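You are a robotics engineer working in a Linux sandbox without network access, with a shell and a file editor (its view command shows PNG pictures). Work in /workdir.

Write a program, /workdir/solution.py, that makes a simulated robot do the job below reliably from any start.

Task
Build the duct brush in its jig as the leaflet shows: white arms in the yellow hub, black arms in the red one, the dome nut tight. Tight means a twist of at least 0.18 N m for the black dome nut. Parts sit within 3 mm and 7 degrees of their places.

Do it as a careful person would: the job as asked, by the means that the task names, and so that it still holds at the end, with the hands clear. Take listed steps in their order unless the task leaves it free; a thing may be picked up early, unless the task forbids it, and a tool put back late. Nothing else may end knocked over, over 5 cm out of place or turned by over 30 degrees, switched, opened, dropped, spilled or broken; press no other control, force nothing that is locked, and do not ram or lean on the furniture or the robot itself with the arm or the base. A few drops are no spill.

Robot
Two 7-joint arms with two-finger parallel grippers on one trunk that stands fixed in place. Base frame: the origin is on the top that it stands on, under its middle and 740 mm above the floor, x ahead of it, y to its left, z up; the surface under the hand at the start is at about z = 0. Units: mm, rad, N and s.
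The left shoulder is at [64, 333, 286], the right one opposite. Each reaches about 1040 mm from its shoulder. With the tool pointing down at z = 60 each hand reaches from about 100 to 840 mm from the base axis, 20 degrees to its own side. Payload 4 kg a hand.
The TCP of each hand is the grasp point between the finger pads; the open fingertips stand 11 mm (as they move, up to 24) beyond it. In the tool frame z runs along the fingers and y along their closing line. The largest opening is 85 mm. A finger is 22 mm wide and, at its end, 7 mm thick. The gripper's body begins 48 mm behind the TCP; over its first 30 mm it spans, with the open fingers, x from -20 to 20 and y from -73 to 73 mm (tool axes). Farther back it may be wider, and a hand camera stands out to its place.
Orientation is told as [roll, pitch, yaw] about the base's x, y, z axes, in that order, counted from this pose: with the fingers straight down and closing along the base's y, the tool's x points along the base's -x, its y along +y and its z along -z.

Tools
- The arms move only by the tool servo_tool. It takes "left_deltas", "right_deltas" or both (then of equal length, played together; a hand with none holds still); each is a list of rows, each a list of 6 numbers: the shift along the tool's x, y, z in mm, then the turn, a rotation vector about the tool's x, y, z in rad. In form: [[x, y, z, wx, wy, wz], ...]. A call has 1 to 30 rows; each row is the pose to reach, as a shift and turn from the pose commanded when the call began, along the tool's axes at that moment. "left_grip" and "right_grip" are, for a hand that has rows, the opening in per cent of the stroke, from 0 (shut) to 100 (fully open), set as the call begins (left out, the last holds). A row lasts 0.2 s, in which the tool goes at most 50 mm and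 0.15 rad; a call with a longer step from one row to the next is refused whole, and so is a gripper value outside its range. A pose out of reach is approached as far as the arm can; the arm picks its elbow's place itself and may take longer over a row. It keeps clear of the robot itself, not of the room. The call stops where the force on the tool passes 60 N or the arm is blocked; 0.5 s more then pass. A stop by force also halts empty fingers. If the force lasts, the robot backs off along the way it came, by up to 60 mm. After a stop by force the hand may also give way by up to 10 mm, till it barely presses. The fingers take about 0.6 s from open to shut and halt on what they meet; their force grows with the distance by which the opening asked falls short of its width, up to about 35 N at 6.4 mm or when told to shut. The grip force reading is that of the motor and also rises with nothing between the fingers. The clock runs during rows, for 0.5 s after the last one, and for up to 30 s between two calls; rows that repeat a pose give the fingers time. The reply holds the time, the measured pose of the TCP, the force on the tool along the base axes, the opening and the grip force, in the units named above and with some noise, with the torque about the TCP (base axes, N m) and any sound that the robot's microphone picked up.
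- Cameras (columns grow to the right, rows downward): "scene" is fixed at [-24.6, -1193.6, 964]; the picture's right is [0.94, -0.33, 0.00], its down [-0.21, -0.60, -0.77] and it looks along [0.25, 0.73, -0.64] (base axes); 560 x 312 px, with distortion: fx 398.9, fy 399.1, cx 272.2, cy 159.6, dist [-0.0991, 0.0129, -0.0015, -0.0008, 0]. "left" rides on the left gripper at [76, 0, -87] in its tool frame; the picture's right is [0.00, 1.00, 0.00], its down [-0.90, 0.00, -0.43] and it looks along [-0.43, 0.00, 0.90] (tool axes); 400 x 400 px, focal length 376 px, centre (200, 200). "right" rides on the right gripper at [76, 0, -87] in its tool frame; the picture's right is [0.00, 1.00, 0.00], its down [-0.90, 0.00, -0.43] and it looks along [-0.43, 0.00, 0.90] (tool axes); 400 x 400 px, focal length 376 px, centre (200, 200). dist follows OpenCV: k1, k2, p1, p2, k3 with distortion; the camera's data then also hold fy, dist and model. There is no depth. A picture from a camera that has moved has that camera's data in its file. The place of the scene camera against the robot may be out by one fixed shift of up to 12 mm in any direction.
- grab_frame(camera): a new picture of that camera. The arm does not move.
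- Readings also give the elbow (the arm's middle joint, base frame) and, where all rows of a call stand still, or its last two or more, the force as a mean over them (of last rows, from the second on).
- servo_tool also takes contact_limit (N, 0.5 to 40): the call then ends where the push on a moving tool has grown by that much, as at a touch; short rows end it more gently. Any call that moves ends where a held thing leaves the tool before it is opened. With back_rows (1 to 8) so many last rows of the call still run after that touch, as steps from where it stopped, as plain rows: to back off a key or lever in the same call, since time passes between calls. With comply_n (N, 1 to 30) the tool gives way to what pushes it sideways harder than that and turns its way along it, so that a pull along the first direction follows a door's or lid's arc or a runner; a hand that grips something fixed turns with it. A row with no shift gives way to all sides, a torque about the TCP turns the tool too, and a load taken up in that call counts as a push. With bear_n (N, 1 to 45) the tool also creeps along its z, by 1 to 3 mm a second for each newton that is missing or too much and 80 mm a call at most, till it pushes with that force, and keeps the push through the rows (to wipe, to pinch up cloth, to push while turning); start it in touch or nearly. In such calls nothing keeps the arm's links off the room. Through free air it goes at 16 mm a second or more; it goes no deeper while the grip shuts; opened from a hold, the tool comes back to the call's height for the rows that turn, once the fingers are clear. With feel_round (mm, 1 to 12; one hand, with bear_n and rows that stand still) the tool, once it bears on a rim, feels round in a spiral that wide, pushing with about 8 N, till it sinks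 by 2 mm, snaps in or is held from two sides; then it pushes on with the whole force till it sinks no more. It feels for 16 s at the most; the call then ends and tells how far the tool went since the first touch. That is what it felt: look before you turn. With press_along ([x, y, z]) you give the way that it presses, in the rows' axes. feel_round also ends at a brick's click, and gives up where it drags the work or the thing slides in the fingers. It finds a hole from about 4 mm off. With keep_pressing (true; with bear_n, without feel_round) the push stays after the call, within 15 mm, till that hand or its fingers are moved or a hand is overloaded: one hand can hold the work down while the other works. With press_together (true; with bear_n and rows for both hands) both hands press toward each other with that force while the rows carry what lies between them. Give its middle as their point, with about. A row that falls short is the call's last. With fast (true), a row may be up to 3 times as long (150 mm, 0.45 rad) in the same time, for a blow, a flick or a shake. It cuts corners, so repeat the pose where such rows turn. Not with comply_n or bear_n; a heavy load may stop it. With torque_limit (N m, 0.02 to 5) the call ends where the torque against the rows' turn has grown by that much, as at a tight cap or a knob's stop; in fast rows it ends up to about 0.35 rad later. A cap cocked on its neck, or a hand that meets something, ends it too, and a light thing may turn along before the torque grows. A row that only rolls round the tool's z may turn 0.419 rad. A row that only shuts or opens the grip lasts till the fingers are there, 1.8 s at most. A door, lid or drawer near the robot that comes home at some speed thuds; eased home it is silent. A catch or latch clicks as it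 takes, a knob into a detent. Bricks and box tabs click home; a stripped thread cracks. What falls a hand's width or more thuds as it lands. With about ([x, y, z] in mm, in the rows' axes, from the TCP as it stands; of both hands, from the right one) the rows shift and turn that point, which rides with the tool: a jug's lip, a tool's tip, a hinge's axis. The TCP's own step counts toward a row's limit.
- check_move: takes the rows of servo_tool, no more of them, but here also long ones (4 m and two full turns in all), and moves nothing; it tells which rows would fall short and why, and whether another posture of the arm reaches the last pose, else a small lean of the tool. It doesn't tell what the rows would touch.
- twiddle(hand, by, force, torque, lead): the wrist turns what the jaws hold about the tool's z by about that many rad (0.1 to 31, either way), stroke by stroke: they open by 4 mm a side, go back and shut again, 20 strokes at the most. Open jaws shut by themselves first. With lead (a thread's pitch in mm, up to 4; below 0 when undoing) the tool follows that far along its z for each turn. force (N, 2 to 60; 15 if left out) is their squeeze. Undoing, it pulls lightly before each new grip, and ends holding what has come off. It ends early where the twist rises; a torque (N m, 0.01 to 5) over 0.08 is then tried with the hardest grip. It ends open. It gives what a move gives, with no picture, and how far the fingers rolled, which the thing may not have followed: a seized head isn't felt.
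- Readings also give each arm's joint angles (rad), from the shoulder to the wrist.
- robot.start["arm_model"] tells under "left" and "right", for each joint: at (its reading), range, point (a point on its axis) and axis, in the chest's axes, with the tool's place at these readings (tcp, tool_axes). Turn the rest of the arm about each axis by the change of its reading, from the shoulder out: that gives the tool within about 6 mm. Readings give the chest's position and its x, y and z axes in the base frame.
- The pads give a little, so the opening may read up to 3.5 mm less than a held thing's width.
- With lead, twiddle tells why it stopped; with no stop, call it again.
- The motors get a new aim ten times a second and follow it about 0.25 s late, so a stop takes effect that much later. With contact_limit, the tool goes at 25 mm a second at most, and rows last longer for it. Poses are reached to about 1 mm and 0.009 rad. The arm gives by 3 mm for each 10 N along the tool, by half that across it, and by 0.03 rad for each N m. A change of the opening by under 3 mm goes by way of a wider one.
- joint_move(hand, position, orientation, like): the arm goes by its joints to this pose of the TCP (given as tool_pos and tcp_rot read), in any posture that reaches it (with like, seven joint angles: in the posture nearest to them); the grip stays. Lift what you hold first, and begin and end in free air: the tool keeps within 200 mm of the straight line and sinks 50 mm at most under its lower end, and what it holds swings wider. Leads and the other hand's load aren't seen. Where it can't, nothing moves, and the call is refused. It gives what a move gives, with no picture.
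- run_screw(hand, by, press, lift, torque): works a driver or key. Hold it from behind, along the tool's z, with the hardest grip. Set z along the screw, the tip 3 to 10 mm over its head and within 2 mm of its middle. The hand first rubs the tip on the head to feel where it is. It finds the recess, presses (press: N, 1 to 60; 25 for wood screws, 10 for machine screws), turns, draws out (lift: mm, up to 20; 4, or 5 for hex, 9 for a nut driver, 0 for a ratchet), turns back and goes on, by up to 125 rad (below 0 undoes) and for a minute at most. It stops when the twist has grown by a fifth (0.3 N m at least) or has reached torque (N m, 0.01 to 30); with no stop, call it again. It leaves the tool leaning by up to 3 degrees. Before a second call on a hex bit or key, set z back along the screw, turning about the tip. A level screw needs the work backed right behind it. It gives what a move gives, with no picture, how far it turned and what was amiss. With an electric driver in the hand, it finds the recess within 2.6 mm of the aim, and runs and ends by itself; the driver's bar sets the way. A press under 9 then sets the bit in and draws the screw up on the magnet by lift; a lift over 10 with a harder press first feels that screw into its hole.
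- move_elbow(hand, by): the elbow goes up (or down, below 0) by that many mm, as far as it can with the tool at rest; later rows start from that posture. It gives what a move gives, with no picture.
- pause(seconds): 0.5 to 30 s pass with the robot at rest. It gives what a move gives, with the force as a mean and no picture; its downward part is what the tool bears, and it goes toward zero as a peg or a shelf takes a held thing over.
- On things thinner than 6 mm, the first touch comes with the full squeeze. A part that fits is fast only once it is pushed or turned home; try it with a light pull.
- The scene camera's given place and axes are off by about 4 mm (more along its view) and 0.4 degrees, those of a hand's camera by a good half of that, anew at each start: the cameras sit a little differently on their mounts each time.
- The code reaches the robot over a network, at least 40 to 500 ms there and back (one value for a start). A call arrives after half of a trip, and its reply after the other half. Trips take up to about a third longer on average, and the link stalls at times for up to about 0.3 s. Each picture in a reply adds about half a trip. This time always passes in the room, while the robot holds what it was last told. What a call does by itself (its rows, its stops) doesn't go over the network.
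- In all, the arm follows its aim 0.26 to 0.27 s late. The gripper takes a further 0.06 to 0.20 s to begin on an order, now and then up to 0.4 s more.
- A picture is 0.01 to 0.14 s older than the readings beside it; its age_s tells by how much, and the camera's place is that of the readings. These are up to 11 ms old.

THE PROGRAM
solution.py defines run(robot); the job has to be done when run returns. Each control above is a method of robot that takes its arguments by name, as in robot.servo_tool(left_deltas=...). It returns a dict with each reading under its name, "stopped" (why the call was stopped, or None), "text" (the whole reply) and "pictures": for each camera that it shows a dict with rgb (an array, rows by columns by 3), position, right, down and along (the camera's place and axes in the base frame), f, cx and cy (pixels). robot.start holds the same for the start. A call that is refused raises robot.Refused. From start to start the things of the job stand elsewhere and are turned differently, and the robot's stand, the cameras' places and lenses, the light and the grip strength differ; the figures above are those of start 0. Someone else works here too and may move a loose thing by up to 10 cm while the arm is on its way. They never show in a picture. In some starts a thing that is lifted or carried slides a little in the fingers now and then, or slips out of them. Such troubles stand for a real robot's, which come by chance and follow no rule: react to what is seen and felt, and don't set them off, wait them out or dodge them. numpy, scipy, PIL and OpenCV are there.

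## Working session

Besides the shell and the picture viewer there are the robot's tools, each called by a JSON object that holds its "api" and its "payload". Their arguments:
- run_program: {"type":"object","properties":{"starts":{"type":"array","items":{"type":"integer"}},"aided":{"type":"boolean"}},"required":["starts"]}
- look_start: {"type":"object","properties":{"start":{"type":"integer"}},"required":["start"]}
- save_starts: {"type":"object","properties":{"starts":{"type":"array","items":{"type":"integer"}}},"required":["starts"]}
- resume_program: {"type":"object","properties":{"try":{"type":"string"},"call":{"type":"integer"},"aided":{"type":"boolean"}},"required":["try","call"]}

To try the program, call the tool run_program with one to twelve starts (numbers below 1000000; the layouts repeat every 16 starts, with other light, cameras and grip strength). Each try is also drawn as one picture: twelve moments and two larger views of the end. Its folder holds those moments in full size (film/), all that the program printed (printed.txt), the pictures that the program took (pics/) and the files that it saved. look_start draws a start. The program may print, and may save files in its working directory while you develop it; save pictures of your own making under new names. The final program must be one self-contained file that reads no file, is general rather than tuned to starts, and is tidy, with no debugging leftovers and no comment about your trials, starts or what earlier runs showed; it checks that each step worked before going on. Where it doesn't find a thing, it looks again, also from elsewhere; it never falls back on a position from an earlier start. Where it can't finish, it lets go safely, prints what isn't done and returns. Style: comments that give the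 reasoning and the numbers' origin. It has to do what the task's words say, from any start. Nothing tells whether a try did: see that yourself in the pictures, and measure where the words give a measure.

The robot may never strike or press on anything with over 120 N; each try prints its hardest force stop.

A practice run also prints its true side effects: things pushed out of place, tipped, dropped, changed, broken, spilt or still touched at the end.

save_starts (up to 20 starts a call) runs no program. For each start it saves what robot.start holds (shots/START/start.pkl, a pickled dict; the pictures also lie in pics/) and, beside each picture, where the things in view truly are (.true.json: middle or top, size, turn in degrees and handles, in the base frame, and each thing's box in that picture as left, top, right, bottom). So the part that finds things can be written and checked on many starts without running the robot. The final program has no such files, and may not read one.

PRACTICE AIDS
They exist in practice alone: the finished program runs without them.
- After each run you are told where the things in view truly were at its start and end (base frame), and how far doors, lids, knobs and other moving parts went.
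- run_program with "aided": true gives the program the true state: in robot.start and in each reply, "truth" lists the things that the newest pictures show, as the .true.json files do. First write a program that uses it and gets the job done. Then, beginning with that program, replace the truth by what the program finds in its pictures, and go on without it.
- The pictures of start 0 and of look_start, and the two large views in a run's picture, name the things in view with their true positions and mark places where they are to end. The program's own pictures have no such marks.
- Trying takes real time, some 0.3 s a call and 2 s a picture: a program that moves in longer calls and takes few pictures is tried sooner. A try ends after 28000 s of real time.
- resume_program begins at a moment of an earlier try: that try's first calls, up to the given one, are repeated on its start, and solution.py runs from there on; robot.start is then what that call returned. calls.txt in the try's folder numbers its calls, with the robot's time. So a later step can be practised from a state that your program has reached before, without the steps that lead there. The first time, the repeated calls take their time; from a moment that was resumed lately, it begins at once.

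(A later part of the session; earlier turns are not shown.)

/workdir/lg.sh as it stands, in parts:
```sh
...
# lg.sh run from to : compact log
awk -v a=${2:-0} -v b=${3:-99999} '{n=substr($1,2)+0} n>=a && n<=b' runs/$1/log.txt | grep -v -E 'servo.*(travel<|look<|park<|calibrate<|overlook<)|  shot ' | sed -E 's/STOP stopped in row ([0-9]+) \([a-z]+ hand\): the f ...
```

{"api": "run_program", "payload": {"starts": [0,1,2,3,5,6,7,8,9,12,13,14], "aided": true}}

```text
start 0: the program ran to its end; ended at 2049 s after 1034 calls; force stops 0; side effects: none; picture: runs/017_start0/film.png
truly, at the start (base frame, mm): round jig middle [253.0, -107.0, 21.0], turned -106.0 degrees; hexagon arbor middle [388.0, 143.0, 67.0], turned -100.0 degrees; white brush arm middle [278.0, 127.0, 24.0], turned -67.0 degrees; white brush arm middle [416.0, -54.0, 15.0], turned -102.0 degrees; white brush arm middle [242.0, 16.0, 16.0], turned -177.0 degrees; white brush arm middle [526.0, 212.0, 15.0], turned 64.0 degrees; white brush arm middle [467.0, 114.0, 18.0], turned -160.0 degrees; red hub middle [154.0, -474.0, 20.0], turned 46.0 degrees; black brush arm middle [327.0, -232.0, 15.0], turned -18.0 degrees; black brush arm middle [250.0, -335.0, 24.0], turned -90.0 degrees; black brush arm middle [323.0, -342.0, 24.0], turned 94.0 degrees; black brush arm middle [167.0, -342.0, 24.0], turned 114.0 degrees; black brush arm middle [382.0, -335.0, 24.0], turned -90.0 degrees; black brush arm middle [426.0, -335.0, 24.0], turned -90.0 degrees; grey cover disc middle [394.0, -499.0, 18.0], turned -122.0 degrees; black dome nut middle [343.0, 294.0, 26.0], turned -82.0 degrees
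truly, at the end (base frame, mm): round jig middle [253.0, -107.0, 21.0], turned -106.0 degrees; yellow hub middle [253.0, -107.0, 61.0], turned -166.0 degrees; white brush arm middle [274.0, -34.0, 66.0], turned 74.0 degrees; white brush arm middle [326.0, -89.0, 66.0], turned 14.0 degrees; white brush arm middle [306.0, -162.0, 66.0], turned -46.0 degrees; white brush arm middle [179.0, -126.0, 66.0], turned -166.0 degrees; white brush arm middle [232.0, -180.0, 66.0], turned -106.0 degrees; white brush arm middle [200.0, -52.0, 66.0], turned 134.0 degrees; red hub middle [253.0, -107.0, 90.0], turned 131.0 degrees; black brush arm middle [238.0, -33.0, 94.0], turned 102.0 degrees; black brush arm middle [325.0, -329.0, 24.0], turned 92.0 degrees; black brush arm middle [217.0, -363.0, 24.0], turned -150.0 degrees; black brush arm middle [382.0, -335.0, 24.0], turned -90.0 degrees; black brush arm middle [426.0, -335.0, 24.0], turned -90.0 degrees; grey cover disc middle [394.0, -499.0, 18.0], turned -122.0 degrees; black dome nut middle [343.0, 294.0, 26.0], turned -82.0 degrees
A step did not work: the black arm has slipped out of the fingers.
A step did not work: the left hand was stopped: stopped in row 1 (left hand): the held thing left the tool; the commanded pose is now the measured one.
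A step did not work: no hand can take the black arm to its place.
A step did not work: no hand can take the black arm to its place.
A step did not work: no hand can take the black arm to its place.
A step did not work: the right hand was stopped: stopped in row 7 (right hand): the held thing left the tool; the commanded pose is now the measured one.
A step did not work: no hand can take the black arm to its place.
A step did not work: no hand can take the black arm to its place.
A step did not work: no hand can take the black arm to its place.
A step did not work: no hand can take the black arm to its place.
Not done, as 8 tries did not get past this: black arm, black arm, black arm, black arm, black arm, cover disc, dome nut
time 2049 calls 1034 shots 176 cpu 120 elbow-wall 79

start 1: the program ran to its end; ended at 1877 s after 718 calls; force stops 0; side effects: none; picture: runs/017_start1/film.png
truly, at the start (base frame, mm): round jig middle [355.0, 24.0, 21.0], turned -60.0 degrees; hexagon arbor middle [596.0, 284.0, 58.0], turned 51.0 degrees; yellow hub middle [284.0, 393.0, 23.0], turned -90.0 degrees; white brush arm middle [471.0, 291.0, 24.0], turned -11.0 degrees; white brush arm middle [173.0, 341.0, 15.0], turned -130.0 degrees; white brush arm middle [164.0, 210.0, 15.0], turned 92.0 degrees; white brush arm middle [544.0, 394.0, 17.0], turned -11.0 degrees; white brush arm middle [396.0, 370.0, 24.0], turned -12.0 degrees; white brush arm middle [266.0, 166.0, 16.0], turned 177.0 degrees; red hub middle [284.0, -313.0, 23.0], turned -90.0 degrees; black brush arm middle [256.0, -185.0, 24.0], turned -90.0 degrees; black brush arm middle [203.0, -2.0, 15.0], turned -89.0 degrees; black brush arm middle [344.0, -185.0, 24.0], turned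 -90.0 degrees; black brush arm middle [161.0, -176.0, 15.0], turned -150.0 degrees; black brush arm middle [432.0, -185.0, 24.0], turned -90.0 degrees; black brush arm middle [479.0, -219.0, 24.0], turned -101.0 degrees
truly, at the end (base frame, mm): round jig middle [355.0, 24.0, 21.0], turned -60.0 degrees; yellow hub middle [355.0, 24.0, 61.0], turned -119.0 degrees; white brush arm middle [316.0, 89.0, 66.0], turned 120.0 degrees; white brush arm middle [394.0, -41.0, 66.0], turned -59.0 degrees; white brush arm middle [392.0, 90.0, 66.0], turned 61.0 degrees; white brush arm middle [279.0, 22.0, 66.0], turned -179.0 degrees; white brush arm middle [318.0, -42.0, 66.0], turned -119.0 degrees; white brush arm middle [431.0, 25.0, 66.0], turned 1.0 degrees; red hub middle [355.0, 24.0, 90.0], turned -62.0 degrees; black brush arm middle [420.0, -16.0, 94.0], turned -31.0 degrees; black brush arm middle [357.0, 99.0, 94.0], turned 88.0 degrees; black brush arm middle [422.0, 59.0, 94.0], turned 28.0 degrees; black brush arm middle [288.0, -12.0, 94.0], turned -152.0 degrees; black brush arm middle [290.0, 63.0, 94.0], turned 148.0 degrees; black brush arm middle [353.0, -52.0, 94.0], turned -92.0 degrees; grey cover disc middle [356.0, 25.0, 112.0], turned -175.0 degrees
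A step did not work: joint_move was refused: it found no way there; nothing moved.
The brush is built and its nut is tight.
time 1877 calls 718 shots 188 cpu 100 elbow-wall 169

start 2: the program ran to its end; ended at 1741 s after 713 calls; force stops 0; side effects: none; picture: runs/017_start2/film.png
truly, at the start (base frame, mm): round jig middle [261.0, -118.0, 21.0], turned 98.0 degrees; hexagon arbor middle [579.0, 320.0, 58.0], turned -56.0 degrees; yellow hub middle [236.0, 38.0, 14.0], turned 94.0 degrees; white brush arm middle [263.0, 153.0, 24.0], turned 46.0 degrees; white brush arm middle [288.0, 283.0, 24.0], turned 145.0 degrees; white brush arm middle [441.0, -149.0, 15.0], turned 105.0 degrees; white brush arm middle [429.0, 70.0, 15.0], turned 22.0 degrees; white brush arm middle [401.0, 190.0, 24.0], turned 42.0 degrees; white brush arm middle [569.0, 160.0, 15.0], turned -49.0 degrees; red hub middle [238.0, -415.0, 23.0], turned -178.0 degrees; black brush arm middle [256.0, -285.0, 24.0], turned -90.0 degrees; black brush arm middle [300.0, -285.0, 24.0], turned -90.0 degrees; black brush arm middle [188.0, -272.0, 15.0], turned -88.0 degrees; black brush arm middle [370.0, -256.0, 24.0], turned -82.0 degrees; black brush arm middle [422.0, -29.0, 15.0], turned 72.0 degrees; black brush arm middle [476.0, -285.0, 24.0], turned -90.0 degrees
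truly, at the end (base frame, mm): round jig middle [261.0, -118.0, 21.0], turned 98.0 degrees; hexagon arbor middle [261.0, -118.0, 77.0], turned -85.0 degrees; yellow hub middle [261.0, -118.0, 61.0], turned 93.0 degrees; white brush arm middle [257.0, -42.0, 66.0], turned 94.0 degrees; white brush arm middle [324.0, -77.0, 66.0], turned 34.0 degrees; white brush arm middle [329.0, -153.0, 66.0], turned -27.0 degrees; white brush arm middle [194.0, -83.0, 66.0], turned 152.0 degrees; white brush arm middle [197.0, -159.0, 66.0], turned -146.0 degrees; white brush arm middle [265.0, -194.0, 66.0], turned -87.0 degrees; red hub middle [261.0, -118.0, 90.0], turned -85.0 degrees; black brush arm middle [336.0, -111.0, 94.0], turned 5.0 degrees; black brush arm middle [293.0, -49.0, 94.0], turned 65.0 degrees; black brush arm middle [185.0, -126.0, 94.0], turned -174.0 degrees; black brush arm middle [305.0, -180.0, 94.0], turned -55.0 degrees; black brush arm middle [217.0, -57.0, 94.0], turned 126.0 degrees; black brush arm middle [228.0, -187.0, 94.0], turned -116.0 degrees
The brush is built and its nut is tight.
time 1741 calls 713 shots 165 cpu 92 elbow-wall 136

start 3: the program ran to its end; ended at 1892 s after 775 calls; force stops 0; side effects: none; picture: runs/017_start3/film.png
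truly, at the start (base frame, mm): round jig middle [356.0, -160.0, 21.0], turned -90.0 degrees; hexagon arbor middle [460.0, 238.0, 67.0], turned 71.0 degrees; yellow hub middle [219.0, 155.0, 22.0], turned 179.0 degrees; white brush arm middle [139.0, 41.0, 15.0], turned 136.0 degrees; white brush arm middle [204.0, -133.0, 15.0], turned 112.0 degrees; white brush arm middle [299.0, 52.0, 24.0], turned -152.0 degrees; white brush arm middle [309.0, 289.0, 15.0], turned 54.0 degrees; white brush arm middle [492.0, 48.0, 20.0], turned 179.0 degrees; white brush arm middle [519.0, 131.0, 24.0], turned 22.0 degrees; red hub middle [218.0, -614.0, 19.0], turned -24.0 degrees; black brush arm middle [204.0, -378.0, 17.0], turned -4.0 degrees; black brush arm middle [311.0, -415.0, 24.0], turned -13.0 degrees; black brush arm middle [219.0, -482.0, 24.0], turned -170.0 degrees; black brush arm middle [448.0, -448.0, 24.0], turned 105.0 degrees; black brush arm middle [454.0, -109.0, 15.0], turned 80.0 degrees; grey cover disc middle [423.0, -572.0, 18.0], turned 129.0 degrees
truly, at the end (base frame, mm): white brush arm middle [360.0, -84.0, 66.0], turned 87.0 degrees; white brush arm middle [292.0, -119.0, 66.0], turned 148.0 degrees; white brush arm middle [351.0, -236.0, 66.0], turned -94.0 degrees; black brush arm middle [318.0, -95.0, 94.0], turned 120.0 degrees; black brush arm middle [394.0, -94.0, 94.0], turned 60.0 degrees; grey cover disc middle [356.0, -160.0, 112.0], turned -140.0 degrees
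A step did not work: the nut does not get tight.
A step did not work: the dome nut is not where it was.
A step did not work: no dome nut is to be seen.
A step did not work: no dome nut is to be seen.
A step did not work: no dome nut is to be seen.
A step did not work: no dome nut is to be seen.
A step did not work: no dome nut is to be seen.
A step did not work: no dome nut is to be seen.
Not done, as 8 tries did not get past this: dome nut
time 1892 calls 775 shots 239 cpu 107 elbow-wall 76

start 5: the program ran to its end; ended at 1768 s after 837 calls; force stops 0; side effects: db arm on the floor; db arm on the floor; picture: runs/017_start5/film.png
truly, at the start (base frame, mm): round jig middle [379.0, 144.0, 21.0], turned 94.0 degrees; hexagon arbor middle [386.0, 630.0, 58.0], turned 96.0 degrees; yellow hub middle [298.0, 392.0, 23.0], turned 18.0 degrees; white brush arm middle [312.0, 276.0, 15.0], turned 175.0 degrees; white brush arm middle [313.0, 617.0, 15.0], turned 98.0 degrees; white brush arm middle [413.0, 397.0, 24.0], turned -115.0 degrees; white brush arm middle [187.0, 388.0, 15.0], turned 92.0 degrees; white brush arm middle [424.0, 271.0, 15.0], turned 2.0 degrees; white brush arm middle [528.0, 350.0, 16.0], turned 89.0 degrees; red hub middle [170.0, -161.0, 19.0], turned 120.0 degrees; black brush arm middle [217.0, 105.0, 15.0], turned 161.0 degrees; black brush arm middle [274.0, 35.0, 15.0], turned 174.0 degrees; black brush arm middle [426.0, -221.0, 24.0], turned -4.0 degrees; black brush arm middle [131.0, -28.0, 15.0], turned -164.0 degrees; black brush arm middle [444.0, -72.0, 24.0], turned 153.0 degrees; black brush arm middle [449.0, 22.0, 15.0], turned 169.0 degrees
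truly, at the end (base frame, mm): round jig middle [379.0, 144.0, 21.0], turned 94.0 degrees; hexagon arbor middle [379.0, 144.0, 77.0], turned -25.0 degrees; yellow hub middle [379.0, 144.0, 61.0], turned -84.0 degrees; white brush arm middle [441.0, 188.0, 66.0], turned 35.0 degrees; white brush arm middle [318.0, 98.0, 66.0], turned -142.0 degrees; white brush arm middle [310.0, 175.0, 66.0], turned 156.0 degrees; white brush arm middle [448.0, 113.0, 66.0], turned -25.0 degrees; white brush arm middle [387.0, 69.0, 66.0], turned -83.0 degrees; red hub middle [379.0, 144.0, 90.0], turned 156.0 degrees; black brush arm middle [409.0, 213.0, 94.0], turned 67.0 degrees; black brush arm middle [454.0, 151.0, 94.0], turned 5.0 degrees; black brush arm middle [304.0, 134.0, 94.0], turned -172.0 degrees; black brush arm middle [334.0, 205.0, 94.0], turned 127.0 degrees; grey cover disc middle [374.0, -349.0, 9.0], turned -179.0 degrees; black dome nut middle [605.0, 537.0, 17.0], turned 8.0 degrees
A step did not work: the left hand was stopped: stopped in row 3 (left hand): the held thing left the tool; the commanded pose is now the measured one.
A step did not work: the black arm is not where it was.
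A step did not work: no black arm is to be seen.
A step did not work: no black arm is to be seen.
A step did not work: no black arm is to be seen.
A step did not work: no black arm is to be seen.
A step did not work: no black arm is to be seen.
A step did not work: no black arm is to be seen.
A step did not work: no black arm is to be seen.
Not done, as 8 tries did not get past this: black arm, black arm, cover disc, dome nut
time 1768 calls 837 shots 275 cpu 140 elbow-wall 162

start 6: the program ran to its end; ended at 1456 s after 596 calls; force stops 0; side effects: none; picture: runs/017_start6/film.png
truly, at the start (base frame, mm): round jig middle [280.0, 34.0, 21.0], turned 130.0 degrees; hexagon arbor middle [130.0, 264.0, 58.0], turned 44.0 degrees; yellow hub middle [223.0, 435.0, 23.0], turned 20.0 degrees; white brush arm middle [381.0, 338.0, 24.0], turned 5.0 degrees; white brush arm middle [132.0, 184.0, 15.0], turned 177.0 degrees; white brush arm middle [443.0, 46.0, 15.0], turned -25.0 degrees; white brush arm middle [577.0, 269.0, 15.0], turned 72.0 degrees; white brush arm middle [584.0, 373.0, 15.0], turned -16.0 degrees; white brush arm middle [476.0, 474.0, 24.0], turned 73.0 degrees; red hub middle [284.0, -313.0, 23.0], turned -90.0 degrees; black brush arm middle [300.0, -185.0, 24.0], turned -90.0 degrees; black brush arm middle [392.0, -166.0, 24.0], turned 0.0 degrees; black brush arm middle [373.0, 162.0, 15.0], turned 3.0 degrees; black brush arm middle [169.0, -344.0, 15.0], turned -137.0 degrees; black brush arm middle [441.0, -212.0, 24.0], turned -174.0 degrees; grey cover disc middle [419.0, -324.0, 18.0], turned 111.0 degrees
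truly, at the end (base frame, mm): round jig middle [280.0, 34.0, 21.0], turned 130.0 degrees; white brush arm middle [230.0, 91.0, 66.0], turned 132.0 degrees; white brush arm middle [206.0, 20.0, 66.0], turned -169.0 degrees; black brush arm middle [209.0, 59.0, 94.0], turned 161.0 degrees; black brush arm middle [223.0, -16.0, 94.0], turned -140.0 degrees; black brush arm middle [334.0, -80.0, 48.0], turned 0.0 degrees; grey cover disc middle [419.0, -324.0, 18.0], turned 111.0 degrees; black dome nut middle [387.0, 505.0, 17.0], turned 67.0 degrees
A step did not work: the left hand was stopped: stopped in row 23 (left hand): the held thing left the tool; the commanded pose is now the measured one.
A step did not work: the left hand was stopped: stopped in row 11 (left hand): the held thing left the tool; the commanded pose is now the measured one.
A step did not work: the left hand was stopped: stopped in row 13 (left hand): the held thing left the tool; the commanded pose is now the measured one.
A step did not work: no camera can get a look.
A step did not work: no camera can get a look.
A step did not work: no camera can get a look.
A step did not work: no camera can get a look.
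A step did not work: no camera can get a look.
A step did not work: no camera can get a look.
A step did not work: no camera can get a look.
Not done, as 8 tries did not get past this: black arm, cover disc, dome nut
time 1456 calls 596 shots 143 cpu 89 elbow-wall 168

start 7: the program ran to its end; ended at 1645 s after 653 calls; force stops 0; side effects: none; picture: runs/017_start7/film.png
truly, at the start (base frame, mm): round jig middle [407.0, 24.0, 21.0], turned 140.0 degrees; hexagon arbor middle [428.0, 155.0, 67.0], turned -133.0 degrees; yellow hub middle [318.0, 419.0, 20.0], turned -27.0 degrees; white brush arm middle [180.0, 347.0, 15.0], turned 129.0 degrees; white brush arm middle [239.0, 115.0, 15.0], turned -159.0 degrees; white brush arm middle [315.0, 260.0, 24.0], turned -134.0 degrees; white brush arm middle [491.0, 433.0, 17.0], turned 80.0 degrees; white brush arm middle [156.0, 203.0, 15.0], turned 160.0 degrees; white brush arm middle [527.0, 246.0, 17.0], turned -177.0 degrees; red hub middle [198.0, -424.0, 20.0], turned -137.0 degrees; black brush arm middle [353.0, -222.0, 24.0], turned -7.0 degrees; black brush arm middle [227.0, -13.0, 15.0], turned -95.0 degrees; black brush arm middle [311.0, -142.0, 16.0], turned -24.0 degrees; black brush arm middle [202.0, -183.0, 16.0], turned -96.0 degrees; black brush arm middle [476.0, -235.0, 24.0], turned -90.0 degrees; grey cover disc middle [413.0, -417.0, 17.0], turned -71.0 degrees
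truly, at the end (base frame, mm): round jig middle [381.0, 23.0, 21.0], turned 143.0 degrees; yellow hub middle [381.0, 23.0, 61.0], turned -157.0 degrees; white brush arm middle [372.0, -52.0, 66.0], turned -97.0 degrees; white brush arm middle [441.0, -23.0, 66.0], turned -37.0 degrees; white brush arm middle [451.0, 52.0, 66.0], turned 23.0 degrees; white brush arm middle [311.0, -6.0, 66.0], turned -157.0 degrees; white brush arm middle [320.0, 69.0, 66.0], turned 143.0 degrees; white brush arm middle [390.0, 99.0, 66.0], turned 83.0 degrees; red hub middle [381.0, 23.0, 90.0], turned -158.0 degrees; black brush arm middle [456.0, 13.0, 94.0], turned -8.0 degrees; black brush arm middle [410.0, -47.0, 94.0], turned -68.0 degrees; black brush arm middle [427.0, 83.0, 94.0], turned 53.0 degrees; black brush arm middle [352.0, 93.0, 94.0], turned 112.0 degrees; black brush arm middle [306.0, 33.0, 94.0], turned 172.0 degrees; black brush arm middle [335.0, -37.0, 94.0], turned -128.0 degrees; grey cover disc middle [381.0, 22.0, 112.0], turned 8.0 degrees
A step did not work: the dome nut met nothing at its place.
The brush is built and its nut is tight.
time 1645 calls 653 shots 156 cpu 86 elbow-wall 213

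start 8: the program ran to its end; ended at 1767 s after 658 calls; force stops 0; side effects: none; picture: runs/017_start8/film.png
truly, at the start (base frame, mm): round jig middle [424.0, -109.0, 21.0], turned 168.0 degrees; hexagon arbor middle [216.0, 176.0, 58.0], turned -153.0 degrees; yellow hub middle [318.0, 320.0, 23.0], turned 113.0 degrees; white brush arm middle [158.0, 265.0, 15.0], turned 140.0 degrees; white brush arm middle [456.0, 397.0, 15.0], turned 141.0 degrees; white brush arm middle [208.0, 58.0, 15.0], turned 127.0 degrees; white brush arm middle [555.0, 304.0, 15.0], turned 14.0 degrees; white brush arm middle [353.0, 211.0, 24.0], turned 2.0 degrees; white brush arm middle [351.0, 137.0, 24.0], turned -56.0 degrees; red hub middle [314.0, -405.0, 23.0], turned 89.0 degrees; black brush arm middle [321.0, -259.0, 24.0], turned 169.0 degrees; black brush arm middle [286.0, -199.0, 15.0], turned -6.0 degrees; black brush arm middle [239.0, -97.0, 15.0], turned 124.0 degrees; black brush arm middle [204.0, -403.0, 15.0], turned -91.0 degrees; black brush arm middle [287.0, -512.0, 15.0], turned -153.0 degrees; black brush arm middle [476.0, -285.0, 24.0], turned -90.0 degrees
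truly, at the end (base frame, mm): round jig middle [381.0, -110.0, 21.0], turned 168.0 degrees; hexagon arbor middle [381.0, -110.0, 77.0], turned 166.0 degrees; yellow hub middle [381.0, -110.0, 61.0], turned 48.0 degrees; white brush arm middle [358.0, -38.0, 66.0], turned 108.0 degrees; white brush arm middle [330.0, -166.0, 66.0], turned -132.0 degrees; white brush arm middle [455.0, -126.0, 66.0], turned -12.0 degrees; white brush arm middle [307.0, -94.0, 66.0], turned 168.0 degrees; white brush arm middle [432.0, -54.0, 66.0], turned 48.0 degrees; white brush arm middle [405.0, -182.0, 66.0], turned -71.0 degrees; red hub middle [381.0, -110.0, 90.0], turned 44.0 degrees; black brush arm middle [455.0, -92.0, 94.0], turned 14.0 degrees; black brush arm middle [434.0, -164.0, 94.0], turned -46.0 degrees; black brush arm middle [360.0, -183.0, 94.0], turned -107.0 degrees; black brush arm middle [328.0, -56.0, 94.0], turned 135.0 degrees; black brush arm middle [401.0, -37.0, 94.0], turned 75.0 degrees; black brush arm middle [307.0, -128.0, 94.0], turned -166.0 degrees
A step did not work: the red hub has slipped out of the fingers.
A step did not work: the right hand was stopped: stopped in row 10 (right hand): the held thing left the tool; the commanded pose is now the measured one.
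A step did not work: the right hand was stopped: stopped in row 8 (right hand): the held thing left the tool; the commanded pose is now the measured one.
The brush is built and its nut is tight.
time 1767 calls 658 shots 171 cpu 90 elbow-wall 112

start 9: the program ran to its end; ended at 1581 s after 617 calls; force stops 0; side effects: none; picture: runs/017_start9/film.png
truly, at the start (base frame, mm): round jig middle [356.0, 40.0, 21.0], turned -90.0 degrees; hexagon arbor middle [298.0, 353.0, 67.0], turned -121.0 degrees; yellow hub middle [255.0, 493.0, 19.0], turned -92.0 degrees; white brush arm middle [364.0, 442.0, 24.0], turned 99.0 degrees; white brush arm middle [471.0, 134.0, 15.0], turned 84.0 degrees; white brush arm middle [181.0, 376.0, 15.0], turned -139.0 degrees; white brush arm middle [263.0, 169.0, 16.0], turned 178.0 degrees; white brush arm middle [427.0, 283.0, 24.0], turned -119.0 degrees; white brush arm middle [540.0, 484.0, 16.0], turned 8.0 degrees; red hub middle [189.0, -360.0, 19.0], turned 119.0 degrees; black brush arm middle [212.0, -2.0, 15.0], turned 136.0 degrees; black brush arm middle [309.0, -165.0, 24.0], turned 161.0 degrees; black brush arm middle [193.0, -228.0, 24.0], turned 171.0 degrees; black brush arm middle [385.0, -186.0, 24.0], turned -89.0 degrees; black brush arm middle [205.0, -127.0, 15.0], turned 77.0 degrees; black brush arm middle [459.0, -117.0, 21.0], turned -88.0 degrees
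truly, at the end (base frame, mm): round jig middle [356.0, 40.0, 21.0], turned -90.0 degrees; yellow hub middle [356.0, 40.0, 61.0], turned -155.0 degrees; white brush arm middle [350.0, -36.0, 66.0], turned -95.0 degrees; white brush arm middle [362.0, 116.0, 66.0], turned 86.0 degrees; white brush arm middle [294.0, 84.0, 66.0], turned 145.0 degrees; white brush arm middle [425.0, 72.0, 66.0], turned 24.0 degrees; white brush arm middle [418.0, -4.0, 66.0], turned -36.0 degrees; white brush arm middle [288.0, 8.0, 66.0], turned -155.0 degrees; red hub middle [356.0, 40.0, 90.0], turned 147.0 degrees; black brush arm middle [391.0, -27.0, 94.0], turned -63.0 degrees; black brush arm middle [322.0, 108.0, 94.0], turned 117.0 degrees; black brush arm middle [315.0, -24.0, 94.0], turned -123.0 degrees; black brush arm middle [432.0, 36.0, 94.0], turned -3.0 degrees; black brush arm middle [397.0, 104.0, 94.0], turned 57.0 degrees; black brush arm middle [281.0, 44.0, 94.0], turned 177.0 degrees; grey cover disc middle [356.0, 38.0, 112.0], turned 13.0 degrees
A step did not work: the black arm no longer lies under the hand.
The brush is built and its nut is tight.
time 1581 calls 617 shots 157 cpu 94 elbow-wall 208

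start 12: the program ran to its end; ended at 686 s after 268 calls; force stops 0; side effects: none; picture: runs/017_start12/film.png
truly, at the start (base frame, mm): round jig middle [356.0, -160.0, 21.0], turned -90.0 degrees; hexagon arbor middle [142.0, 24.0, 58.0], turned -60.0 degrees; yellow hub middle [463.0, 258.0, 21.0], turned -169.0 degrees; white brush arm middle [298.0, 56.0, 24.0], turned -150.0 degrees; white brush arm middle [557.0, 131.0, 15.0], turned 44.0 degrees; white brush arm middle [213.0, -71.0, 15.0], turned -122.0 degrees; white brush arm middle [171.0, 182.0, 16.0], turned -165.0 degrees; white brush arm middle [277.0, 314.0, 15.0], turned 115.0 degrees; white brush arm middle [424.0, 105.0, 24.0], turned -7.0 degrees; red hub middle [206.0, -513.0, 21.0], turned 162.0 degrees; black brush arm middle [317.0, -390.0, 24.0], turned 100.0 degrees; black brush arm middle [241.0, -269.0, 15.0], turned -21.0 degrees; black brush arm middle [388.0, -385.0, 24.0], turned -90.0 degrees; black brush arm middle [483.0, -151.0, 15.0], turned -84.0 degrees; black brush arm middle [276.0, -634.0, 15.0], turned -141.0 degrees; grey cover disc middle [426.0, -587.0, 15.0], turned 55.0 degrees
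truly, at the end (base frame, mm): round jig middle [356.0, -160.0, 21.0], turned -90.0 degrees; hexagon arbor middle [356.0, -160.0, 77.0], turned -90.0 degrees; yellow hub middle [356.0, -160.0, 61.0], turned 90.0 degrees; white brush arm middle [422.0, -198.0, 66.0], turned -30.0 degrees; white brush arm middle [356.0, -84.0, 66.0], turned 90.0 degrees; white brush arm middle [422.0, -122.0, 66.0], turned 30.0 degrees; white brush arm middle [401.0, 135.0, 25.0], turned 154.0 degrees; white brush arm middle [277.0, 314.0, 15.0], turned 115.0 degrees; white brush arm middle [290.0, -122.0, 66.0], turned 150.0 degrees; red hub middle [206.0, -513.0, 21.0], turned 162.0 degrees; black brush arm middle [178.0, -378.0, 15.0], turned -72.0 degrees; black brush arm middle [241.0, -269.0, 15.0], turned -21.0 degrees; black brush arm middle [388.0, -385.0, 24.0], turned -90.0 degrees; black brush arm middle [300.0, 159.0, 24.0], turned -60.0 degrees; black brush arm middle [276.0, -634.0, 15.0], turned -141.0 degrees; grey cover disc middle [426.0, -587.0, 15.0], turned 55.0 degrees
A step did not work: the left hand was stopped: stopped in row 4 (left hand): the arm was blocked (upper arm on something outside); the commanded pose is now the measured one.
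A step did not work: the fingers met something 4 mm short of the white arm.
A step did not work: there is no free spot for the white arm.
A step did not work: there is no free spot for the white arm.
A step did not work: there is no free spot for the white arm.
A step did not work: there is no free spot for the white arm.
A step did not work: there is no free spot for the white arm.
A step did not work: there is no free spot for the white arm.
A step did not work: there is no free spot for the white arm.
Not done, as 8 tries did not get past this: white arm, white arm, red hub, black arm, black arm, black arm, black arm, black arm, black arm, cover disc, dome nut
time 686 calls 268 shots 75 cpu 47 elbow-wall 65

start 13: the program ran to its end; ended at 1949 s after 765 calls; force stops 0; side effects: none; picture: runs/017_start13/film.png
truly, at the start (base frame, mm): round jig middle [329.0, -201.0, 21.0], turned 50.0 degrees; hexagon arbor middle [500.0, 66.0, 67.0], turned 175.0 degrees; yellow hub middle [337.0, 274.0, 20.0], turned 147.0 degrees; white brush arm middle [196.0, 143.0, 15.0], turned -77.0 degrees; white brush arm middle [144.0, -11.0, 15.0], turned -178.0 degrees; white brush arm middle [502.0, 289.0, 17.0], turned 79.0 degrees; white brush arm middle [493.0, 164.0, 24.0], turned -67.0 degrees; white brush arm middle [458.0, -91.0, 15.0], turned -82.0 degrees; white brush arm middle [577.0, 110.0, 15.0], turned 59.0 degrees; red hub middle [289.0, -563.0, 23.0], turned -8.0 degrees; black brush arm middle [256.0, -385.0, 24.0], turned -90.0 degrees; black brush arm middle [300.0, -385.0, 24.0], turned -90.0 degrees; black brush arm middle [192.0, -499.0, 15.0], turned -107.0 degrees; black brush arm middle [195.0, -286.0, 15.0], turned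 92.0 degrees; black brush arm middle [364.0, -370.0, 24.0], turned 124.0 degrees; black brush arm middle [475.0, -373.0, 24.0], turned 117.0 degrees
truly, at the end (base frame, mm): round jig middle [329.0, -201.0, 21.0], turned 50.0 degrees; hexagon arbor middle [329.0, -201.0, 77.0], turned 167.0 degrees; yellow hub middle [329.0, -201.0, 61.0], turned 107.0 degrees; white brush arm middle [403.0, -218.0, 66.0], turned -13.0 degrees; white brush arm middle [381.0, -146.0, 66.0], turned 47.0 degrees; white brush arm middle [278.0, -257.0, 66.0], turned -132.0 degrees; white brush arm middle [351.0, -273.0, 66.0], turned -73.0 degrees; white brush arm middle [308.0, -128.0, 66.0], turned 106.0 degrees; white brush arm middle [255.0, -184.0, 66.0], turned 167.0 degrees; red hub middle [329.0, -201.0, 90.0], turned 47.0 degrees; black brush arm middle [273.0, -150.0, 94.0], turned 137.0 degrees; black brush arm middle [346.0, -127.0, 94.0], turned 77.0 degrees; black brush arm middle [385.0, -252.0, 94.0], turned -43.0 degrees; black brush arm middle [402.0, -179.0, 94.0], turned 17.0 degrees; black brush arm middle [312.0, -275.0, 94.0], turned -103.0 degrees; black brush arm middle [257.0, -223.0, 94.0], turned -163.0 degrees
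A step did not work: the right hand was stopped: stopped in row 8 (right hand): the held thing left the tool; the commanded pose is now the measured one.
A step did not work: the left hand was stopped: stopped in row 30 (left hand): the held thing left the tool; the commanded pose is now the measured one.
A step did not work: the left hand was stopped: stopped in row 2 (left hand): the arm was blocked (upper arm on something outside); the commanded pose is now the measured one.
A step did not work: the right hand was stopped: stopped in row 11 (right hand): the held thing left the tool; the commanded pose is now the measured one.
A step did not work: the right hand was stopped: stopped in row 14 (right hand): the held thing left the tool; the commanded pose is now the measured one.
A step did not work: the right hand was stopped: stopped in row 1 (right hand): the held thing left the tool; the commanded pose is now the measured one.
The brush is built and its nut is tight.
time 1949 calls 765 shots 182 cpu 109 elbow-wall 60

start 14: the program ran to its end; ended at 1578 s after 623 calls; force stops 0; side effects: none; picture: runs/017_start14/film.png
truly, at the start (base frame, mm): round jig middle [376.0, 171.0, 21.0], turned 112.0 degrees; hexagon arbor middle [410.0, 433.0, 67.0], turned 1.0 degrees; yellow hub middle [295.0, 599.0, 14.0], turned -134.0 degrees; white brush arm middle [216.0, 268.0, 19.0], turned 79.0 degrees; white brush arm middle [221.0, 364.0, 18.0], turned -12.0 degrees; white brush arm middle [498.0, 406.0, 24.0], turned 81.0 degrees; white brush arm middle [389.0, 352.0, 24.0], turned -97.0 degrees; white brush arm middle [168.0, 495.0, 15.0], turned 104.0 degrees; white brush arm middle [550.0, 402.0, 15.0], turned 89.0 degrees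; red hub middle [303.0, -273.0, 22.0], turned 85.0 degrees; black brush arm middle [164.0, -89.0, 15.0], turned -144.0 degrees; black brush arm middle [222.0, 69.0, 15.0], turned 136.0 degrees; black brush arm middle [239.0, -171.0, 20.0], turned -14.0 degrees; black brush arm middle [472.0, -326.0, 15.0], turned -111.0 degrees; black brush arm middle [432.0, -85.0, 24.0], turned -90.0 degrees; black brush arm middle [434.0, 1.0, 15.0], turned -173.0 degrees
truly, at the end (base frame, mm): white brush arm middle [403.0, 100.0, 66.0], turned -68.0 degrees; black brush arm middle [433.0, 121.0, 94.0], turned -41.0 degrees; black brush arm middle [362.0, 96.0, 94.0], turned -100.0 degrees; black dome nut middle [376.0, 171.0, 138.0], turned -10.0 degrees
A step did not work: the white arm does not sit in the fingers as it should.
The brush is built and its nut is tight.
time 1578 calls 623 shots 159 cpu 94 elbow-wall 190
```

```bash
cd /workdir; for r in runs/017_*; do grep -B4 -E "TROUBLE.*(slipped|left the tool)" $r/log.txt | grep -E "servo|close_on" | sed -E 's/J3 [-0-9.]+ el [-0-9]+//; s/; the commanded.*one//; s/stopped in //; s/ +/ /g' | cut -c1-170 | sed "s/^/${r#runs/017_start} /"; done
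```

```text
0 [113 226] close_on left black cost 0.3 slack 0.55 tilt 17
0 [114 229] servo l 10 [ 326.1 -375.1 49.2] F [0.2 0. 0.1] w 30.1 {'contact_limit': 5} close_on<reach_for<pick
0 [115 230] servo l 1 [ 326.3 -375.1 49.5] F [-0.1 0.3 -0.4] w 11.9 {'left_grip': 0.0} grip<close_on<reach_for
0 [116 231] servo l 4 [ 327.6 -375. 74.7] F [-0.6 0. 0. ] w 0.0 pick<take<set_aside
0 [117 232] servo l 3 [ 327. -374.8 71. ] F [-0.7 0.4 -2. ] w 0.0 STOP row 1 (left hand): the held thing left the tool look<locate<fetch
0 [730 1434] servo r 1 [ 260. -337.4 50. ] F [ 0. -0.1 -0.2] w 27.9 {'contact_limit': 5} close_on<reach_for<pick
0 [731 1436] servo r 1 [ 259.9 -337.4 50.1] F [-0.9 -0.3 0.3] w 11.8 {'right_grip': 0.0} grip<close_on<reach_for
0 [732 1437] servo r 4 [ 260.8 -337.3 75.9] F [ 0.9 -0.2 -0.5] w 11.8 pick<take<set_aside
0 [734 1440] servo r 7 [ 264.5 -334.3 74.5] F [ 0.3 -0.4 -0.9] w 0.0 STOP row 7 (right hand): the held thing left the tool drive<travel<put_down
13 [286 632] servo r 9 [ 299.3 -352.5 49.4] F [ 0.8 -0.2 0.4] w 29.7 {'contact_limit': 5} close_on<reach_for<pick
13 [287 633] servo r 1 [ 299.2 -352.5 49.7] F [-0.6 -0.6 -0.1] w 11.9 {'right_grip': 0.0} grip<close_on<reach_for
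13 [288 635] servo r 4 [ 299.2 -352.7 75.1] F [ 0.2 -0.4 -0.8] w 11.9 pick<take<set_aside
13 [290 637] servo r 15 [ 369.9 -461.9 92.6] F [-0.3 0.3 1.7] w 0.0 STOP row 8 (right hand): the held thing left the tool drive<travel<put_down
13 [336 751] servo l 9 [496. 254.6 46.8] F [0.4 0.3 0.4] w 30.3 {'contact_limit': 5} close_on<reach_for<pick
13 [337 753] servo l 1 [495.9 254.6 48.1] F [ 0.7 -0.9 2.1] w 12.0 {'left_grip': 0.0} grip<close_on<reach_for
13 [338 754] servo l 4 [496.2 254.5 72.9] F [-0.3 -0.2 -0.7] w 12.0 pick<take<fetch
13 [339 761] servo l 30 [472.5 7.5 183.6] F [-0.6 -0.1 0. ] w 0.0 STOP row 30 (left hand): the held thing left the tool ['heard: thud'] drive<travel<line_up
13 [484 1121] servo r 9 [369.8 96.6 48.2] F [ 0.1 -0.4 -0.2] w 30.7 {'contact_limit': 5} close_on<reach_for<pick
13 [485 1122] servo r 1 [369.8 96.7 48.4] F [ 0.2 -0.2 0.6] w 12.1 {'right_grip': 0.0} grip<close_on<reach_for
13 [486 1124] servo r 4 [369.7 96.6 72.7] F [-0.4 0.6 -0.4] w 12.1 pick<take<fetch
13 [487 1127] servo r 30 [378.4 41.3 107.4] F [ 0. -0.9 0.3] w 0.0 STOP row 11 (right hand): the held thing left the tool drive<travel<line_up
13 [615 1456] servo r 9 [ 418.4 -494.3 48.3] F [-0.2 0.6 -0.4] w 29.8 {'contact_limit': 5} close_on<reach_for<pick
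13 [616 1458] servo r 1 [ 418.3 -494.3 48.4] F [ 0.7 -0.1 -0.7] w 12.1 {'right_grip': 0.0} grip<close_on<reach_for
13 [617 1459] servo r 4 [ 418.6 -494. 72.8] F [ 0. 0.8 -0.1] w 12.1 pick<take<fetch
13 [618 1462] servo r 30 [ 428.1 -431.5 100.7] F [0.4 0.2 0.4] w 0.0 STOP row 14 (right hand): the held thing left the tool drive<travel<line_up
13 [652 1536] servo r 9 [ 200.6 -469. 39.9] F [ 0.6 0.1 -0.1] w 30.4 {'contact_limit': 5} close_on<reach_for<pick
13 [653 1538] servo r 1 [ 200.6 -469.1 40. ] F [ 0.5 -0.5 0.4] w 11.8 {'right_grip': 0.0} grip<close_on<reach_for
13 [654 1539] servo r 4 [ 200.3 -469.5 64.9] F [ 0.1 -0.3 0.6] w 8.3 pick<take<set_aside
13 [656 1541] servo r 11 [ 200.2 -469.3 64.6] F [ 0.3 -0.5 0.7] w 0.0 STOP row 1 (right hand): the held thing left the tool drive<travel<put_down
5 [330 766] servo l 9 [457.9 347.6 47.8] F [0.5 0.4 0. ] w 29.6 {'contact_limit': 5} close_on<reach_for<pick
5 [331 766] servo l 1 [457.9 347.8 48. ] F [0.5 0.5 1. ] w 12.1 {'left_grip': 0.0} grip<close_on<reach_for
5 [332 768] servo l 4 [458.5 348.7 72.5] F [0.1 0.4 0.2] w 10.7 pick<take<fetch
5 [333 769] servo l 16 [458.5 347.8 72.7] F [-0.1 -0.2 0.4] w 0.0 STOP row 3 (left hand): the held thing left the tool drive<travel<line_up
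6 [338 829] servo l 9 [461.9 436.8 47.6] F [-0.1 -0.9 0.3] w 30.0 {'contact_limit': 5} close_on<reach_for<pick
6 [339 830] servo l 1 [461.9 436.6 48. ] F [-0.2 0.1 -0.5] w 11.7 {'left_grip': 0.0} grip<close_on<reach_for
6 [340 832] servo l 4 [461.8 435.3 73. ] F [-0.9 0. -0.7] w 11.7 pick<take<fetch
6 [342 838] servo l 28 [329.7 43.1 181.5] F [-0.1 0. 0.1] w 0.0 STOP row 23 (left hand): the held thing left the tool ['heard: thud'] drive<travel<line_up
6 [442 1060] servo l 9 [ 297.9 -145. 48.1] F [-0.2 0.2 0.4] w 30.0 {'contact_limit': 5} close_on<reach_for<pick
6 [443 1061] servo l 1 [ 298.2 -145. 48.4] F [ 0.4 -0.1 0.2] w 12.7 {'left_grip': 0.0} grip<close_on<reach_for
6 [444 1063] servo l 4 [ 298.1 -146. 72.7] F [ 0.4 -0.9 -0.5] w 12.7 pick<take<fetch
6 [446 1066] servo l 15 [322.2 -4.7 167.1] F [ 0.2 0.3 -0.1] w 0.3 STOP row 11 (left hand): the held thing left the tool ['heard: thud'] drive<travel<line_up
6 [590 1438] servo l 9 [ 278.5 -264.5 49. ] F [-0.3 -0.4 -0.7] w 29.9 {'contact_limit': 5} close_on<reach_for<pick
6 [591 1440] servo l 1 [ 278.8 -264.7 49.7] F [-0.5 1.6 3.3] w 12.1 {'left_grip': 0.0} grip<close_on<reach_for
6 [592 1442] servo l 4 [ 279.5 -264.8 73.4] F [ 0.1 0.2 -0.8] w 12.1 pick<take<fetch
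6 [594 1446] servo l 14 [274.1 70.7 190.1] F [-0.3 0.5 -0.2] w 0.0 STOP row 13 (left hand): the held thing left the tool ['heard: thud'] drive<travel<line_up
8 [351 848] close_on right red cost 0.0 slack 0.26 tilt 0
8 [352 851] servo r 10 [ 400.2 -540.6 42. ] F [-0.7 1. -0.2] w 42.5 {'contact_limit': 5} close_on<reach_for<pick
8 [353 852] servo r 1 [ 400.5 -540.6 42.3] F [0.3 0.3 0.5] w 24.0 {'right_grip': 0.0} grip<close_on<reach_for
8 [354 854] servo r 4 [ 399.6 -540.1 67.5] F [0. 0. 0.] w 0.0 pick<take<fetch
8 [362 877] servo r 10 [ 398.7 -539.8 42.6] F [-0.1 0.3 0. ] w 42.5 {'contact_limit': 5} close_on<reach_for<pick
8 [363 878] servo r 1 [ 399.1 -539.8 43. ] F [ 0. -0.3 0.2] w 23.9 {'right_grip': 0.0} grip<close_on<reach_for
8 [364 880] servo r 4 [ 398.8 -540.2 67.9] F [ 0.4 0.6 -0.7] w 23.9 pick<take<fetch
8 [365 883] servo r 19 [ 427.8 -453.8 192.5] F [ 0.4 1.3 -0.5] w 0.0 STOP row 10 (right hand): the held thing left the tool ['heard: thud'] drive<travel<line_up
8 [572 1361] servo r 9 [ 413.6 -520.2 38.2] F [-0.6 0.3 -0.6] w 29.6 {'contact_limit': 5} close_on<reach_for<pick
8 [573 1362] servo r 1 [ 413.4 -520.1 38.1] F [ 0. -0.4 0.4] w 12.1 {'right_grip': 0.0} grip<close_on<reach_for
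8 [574 1364] servo r 4 [ 413.7 -521.4 64.1] F [ 0.1 -0.5 -0.5] w 12.1 pick<take<fetch
8 [575 1366] servo r 30 [ 439.1 -473.1 121. ] F [-0.9 -0.5 -1.1] w 0.0 STOP row 8 (right hand): the held thing left the tool drive<travel<line_up
```

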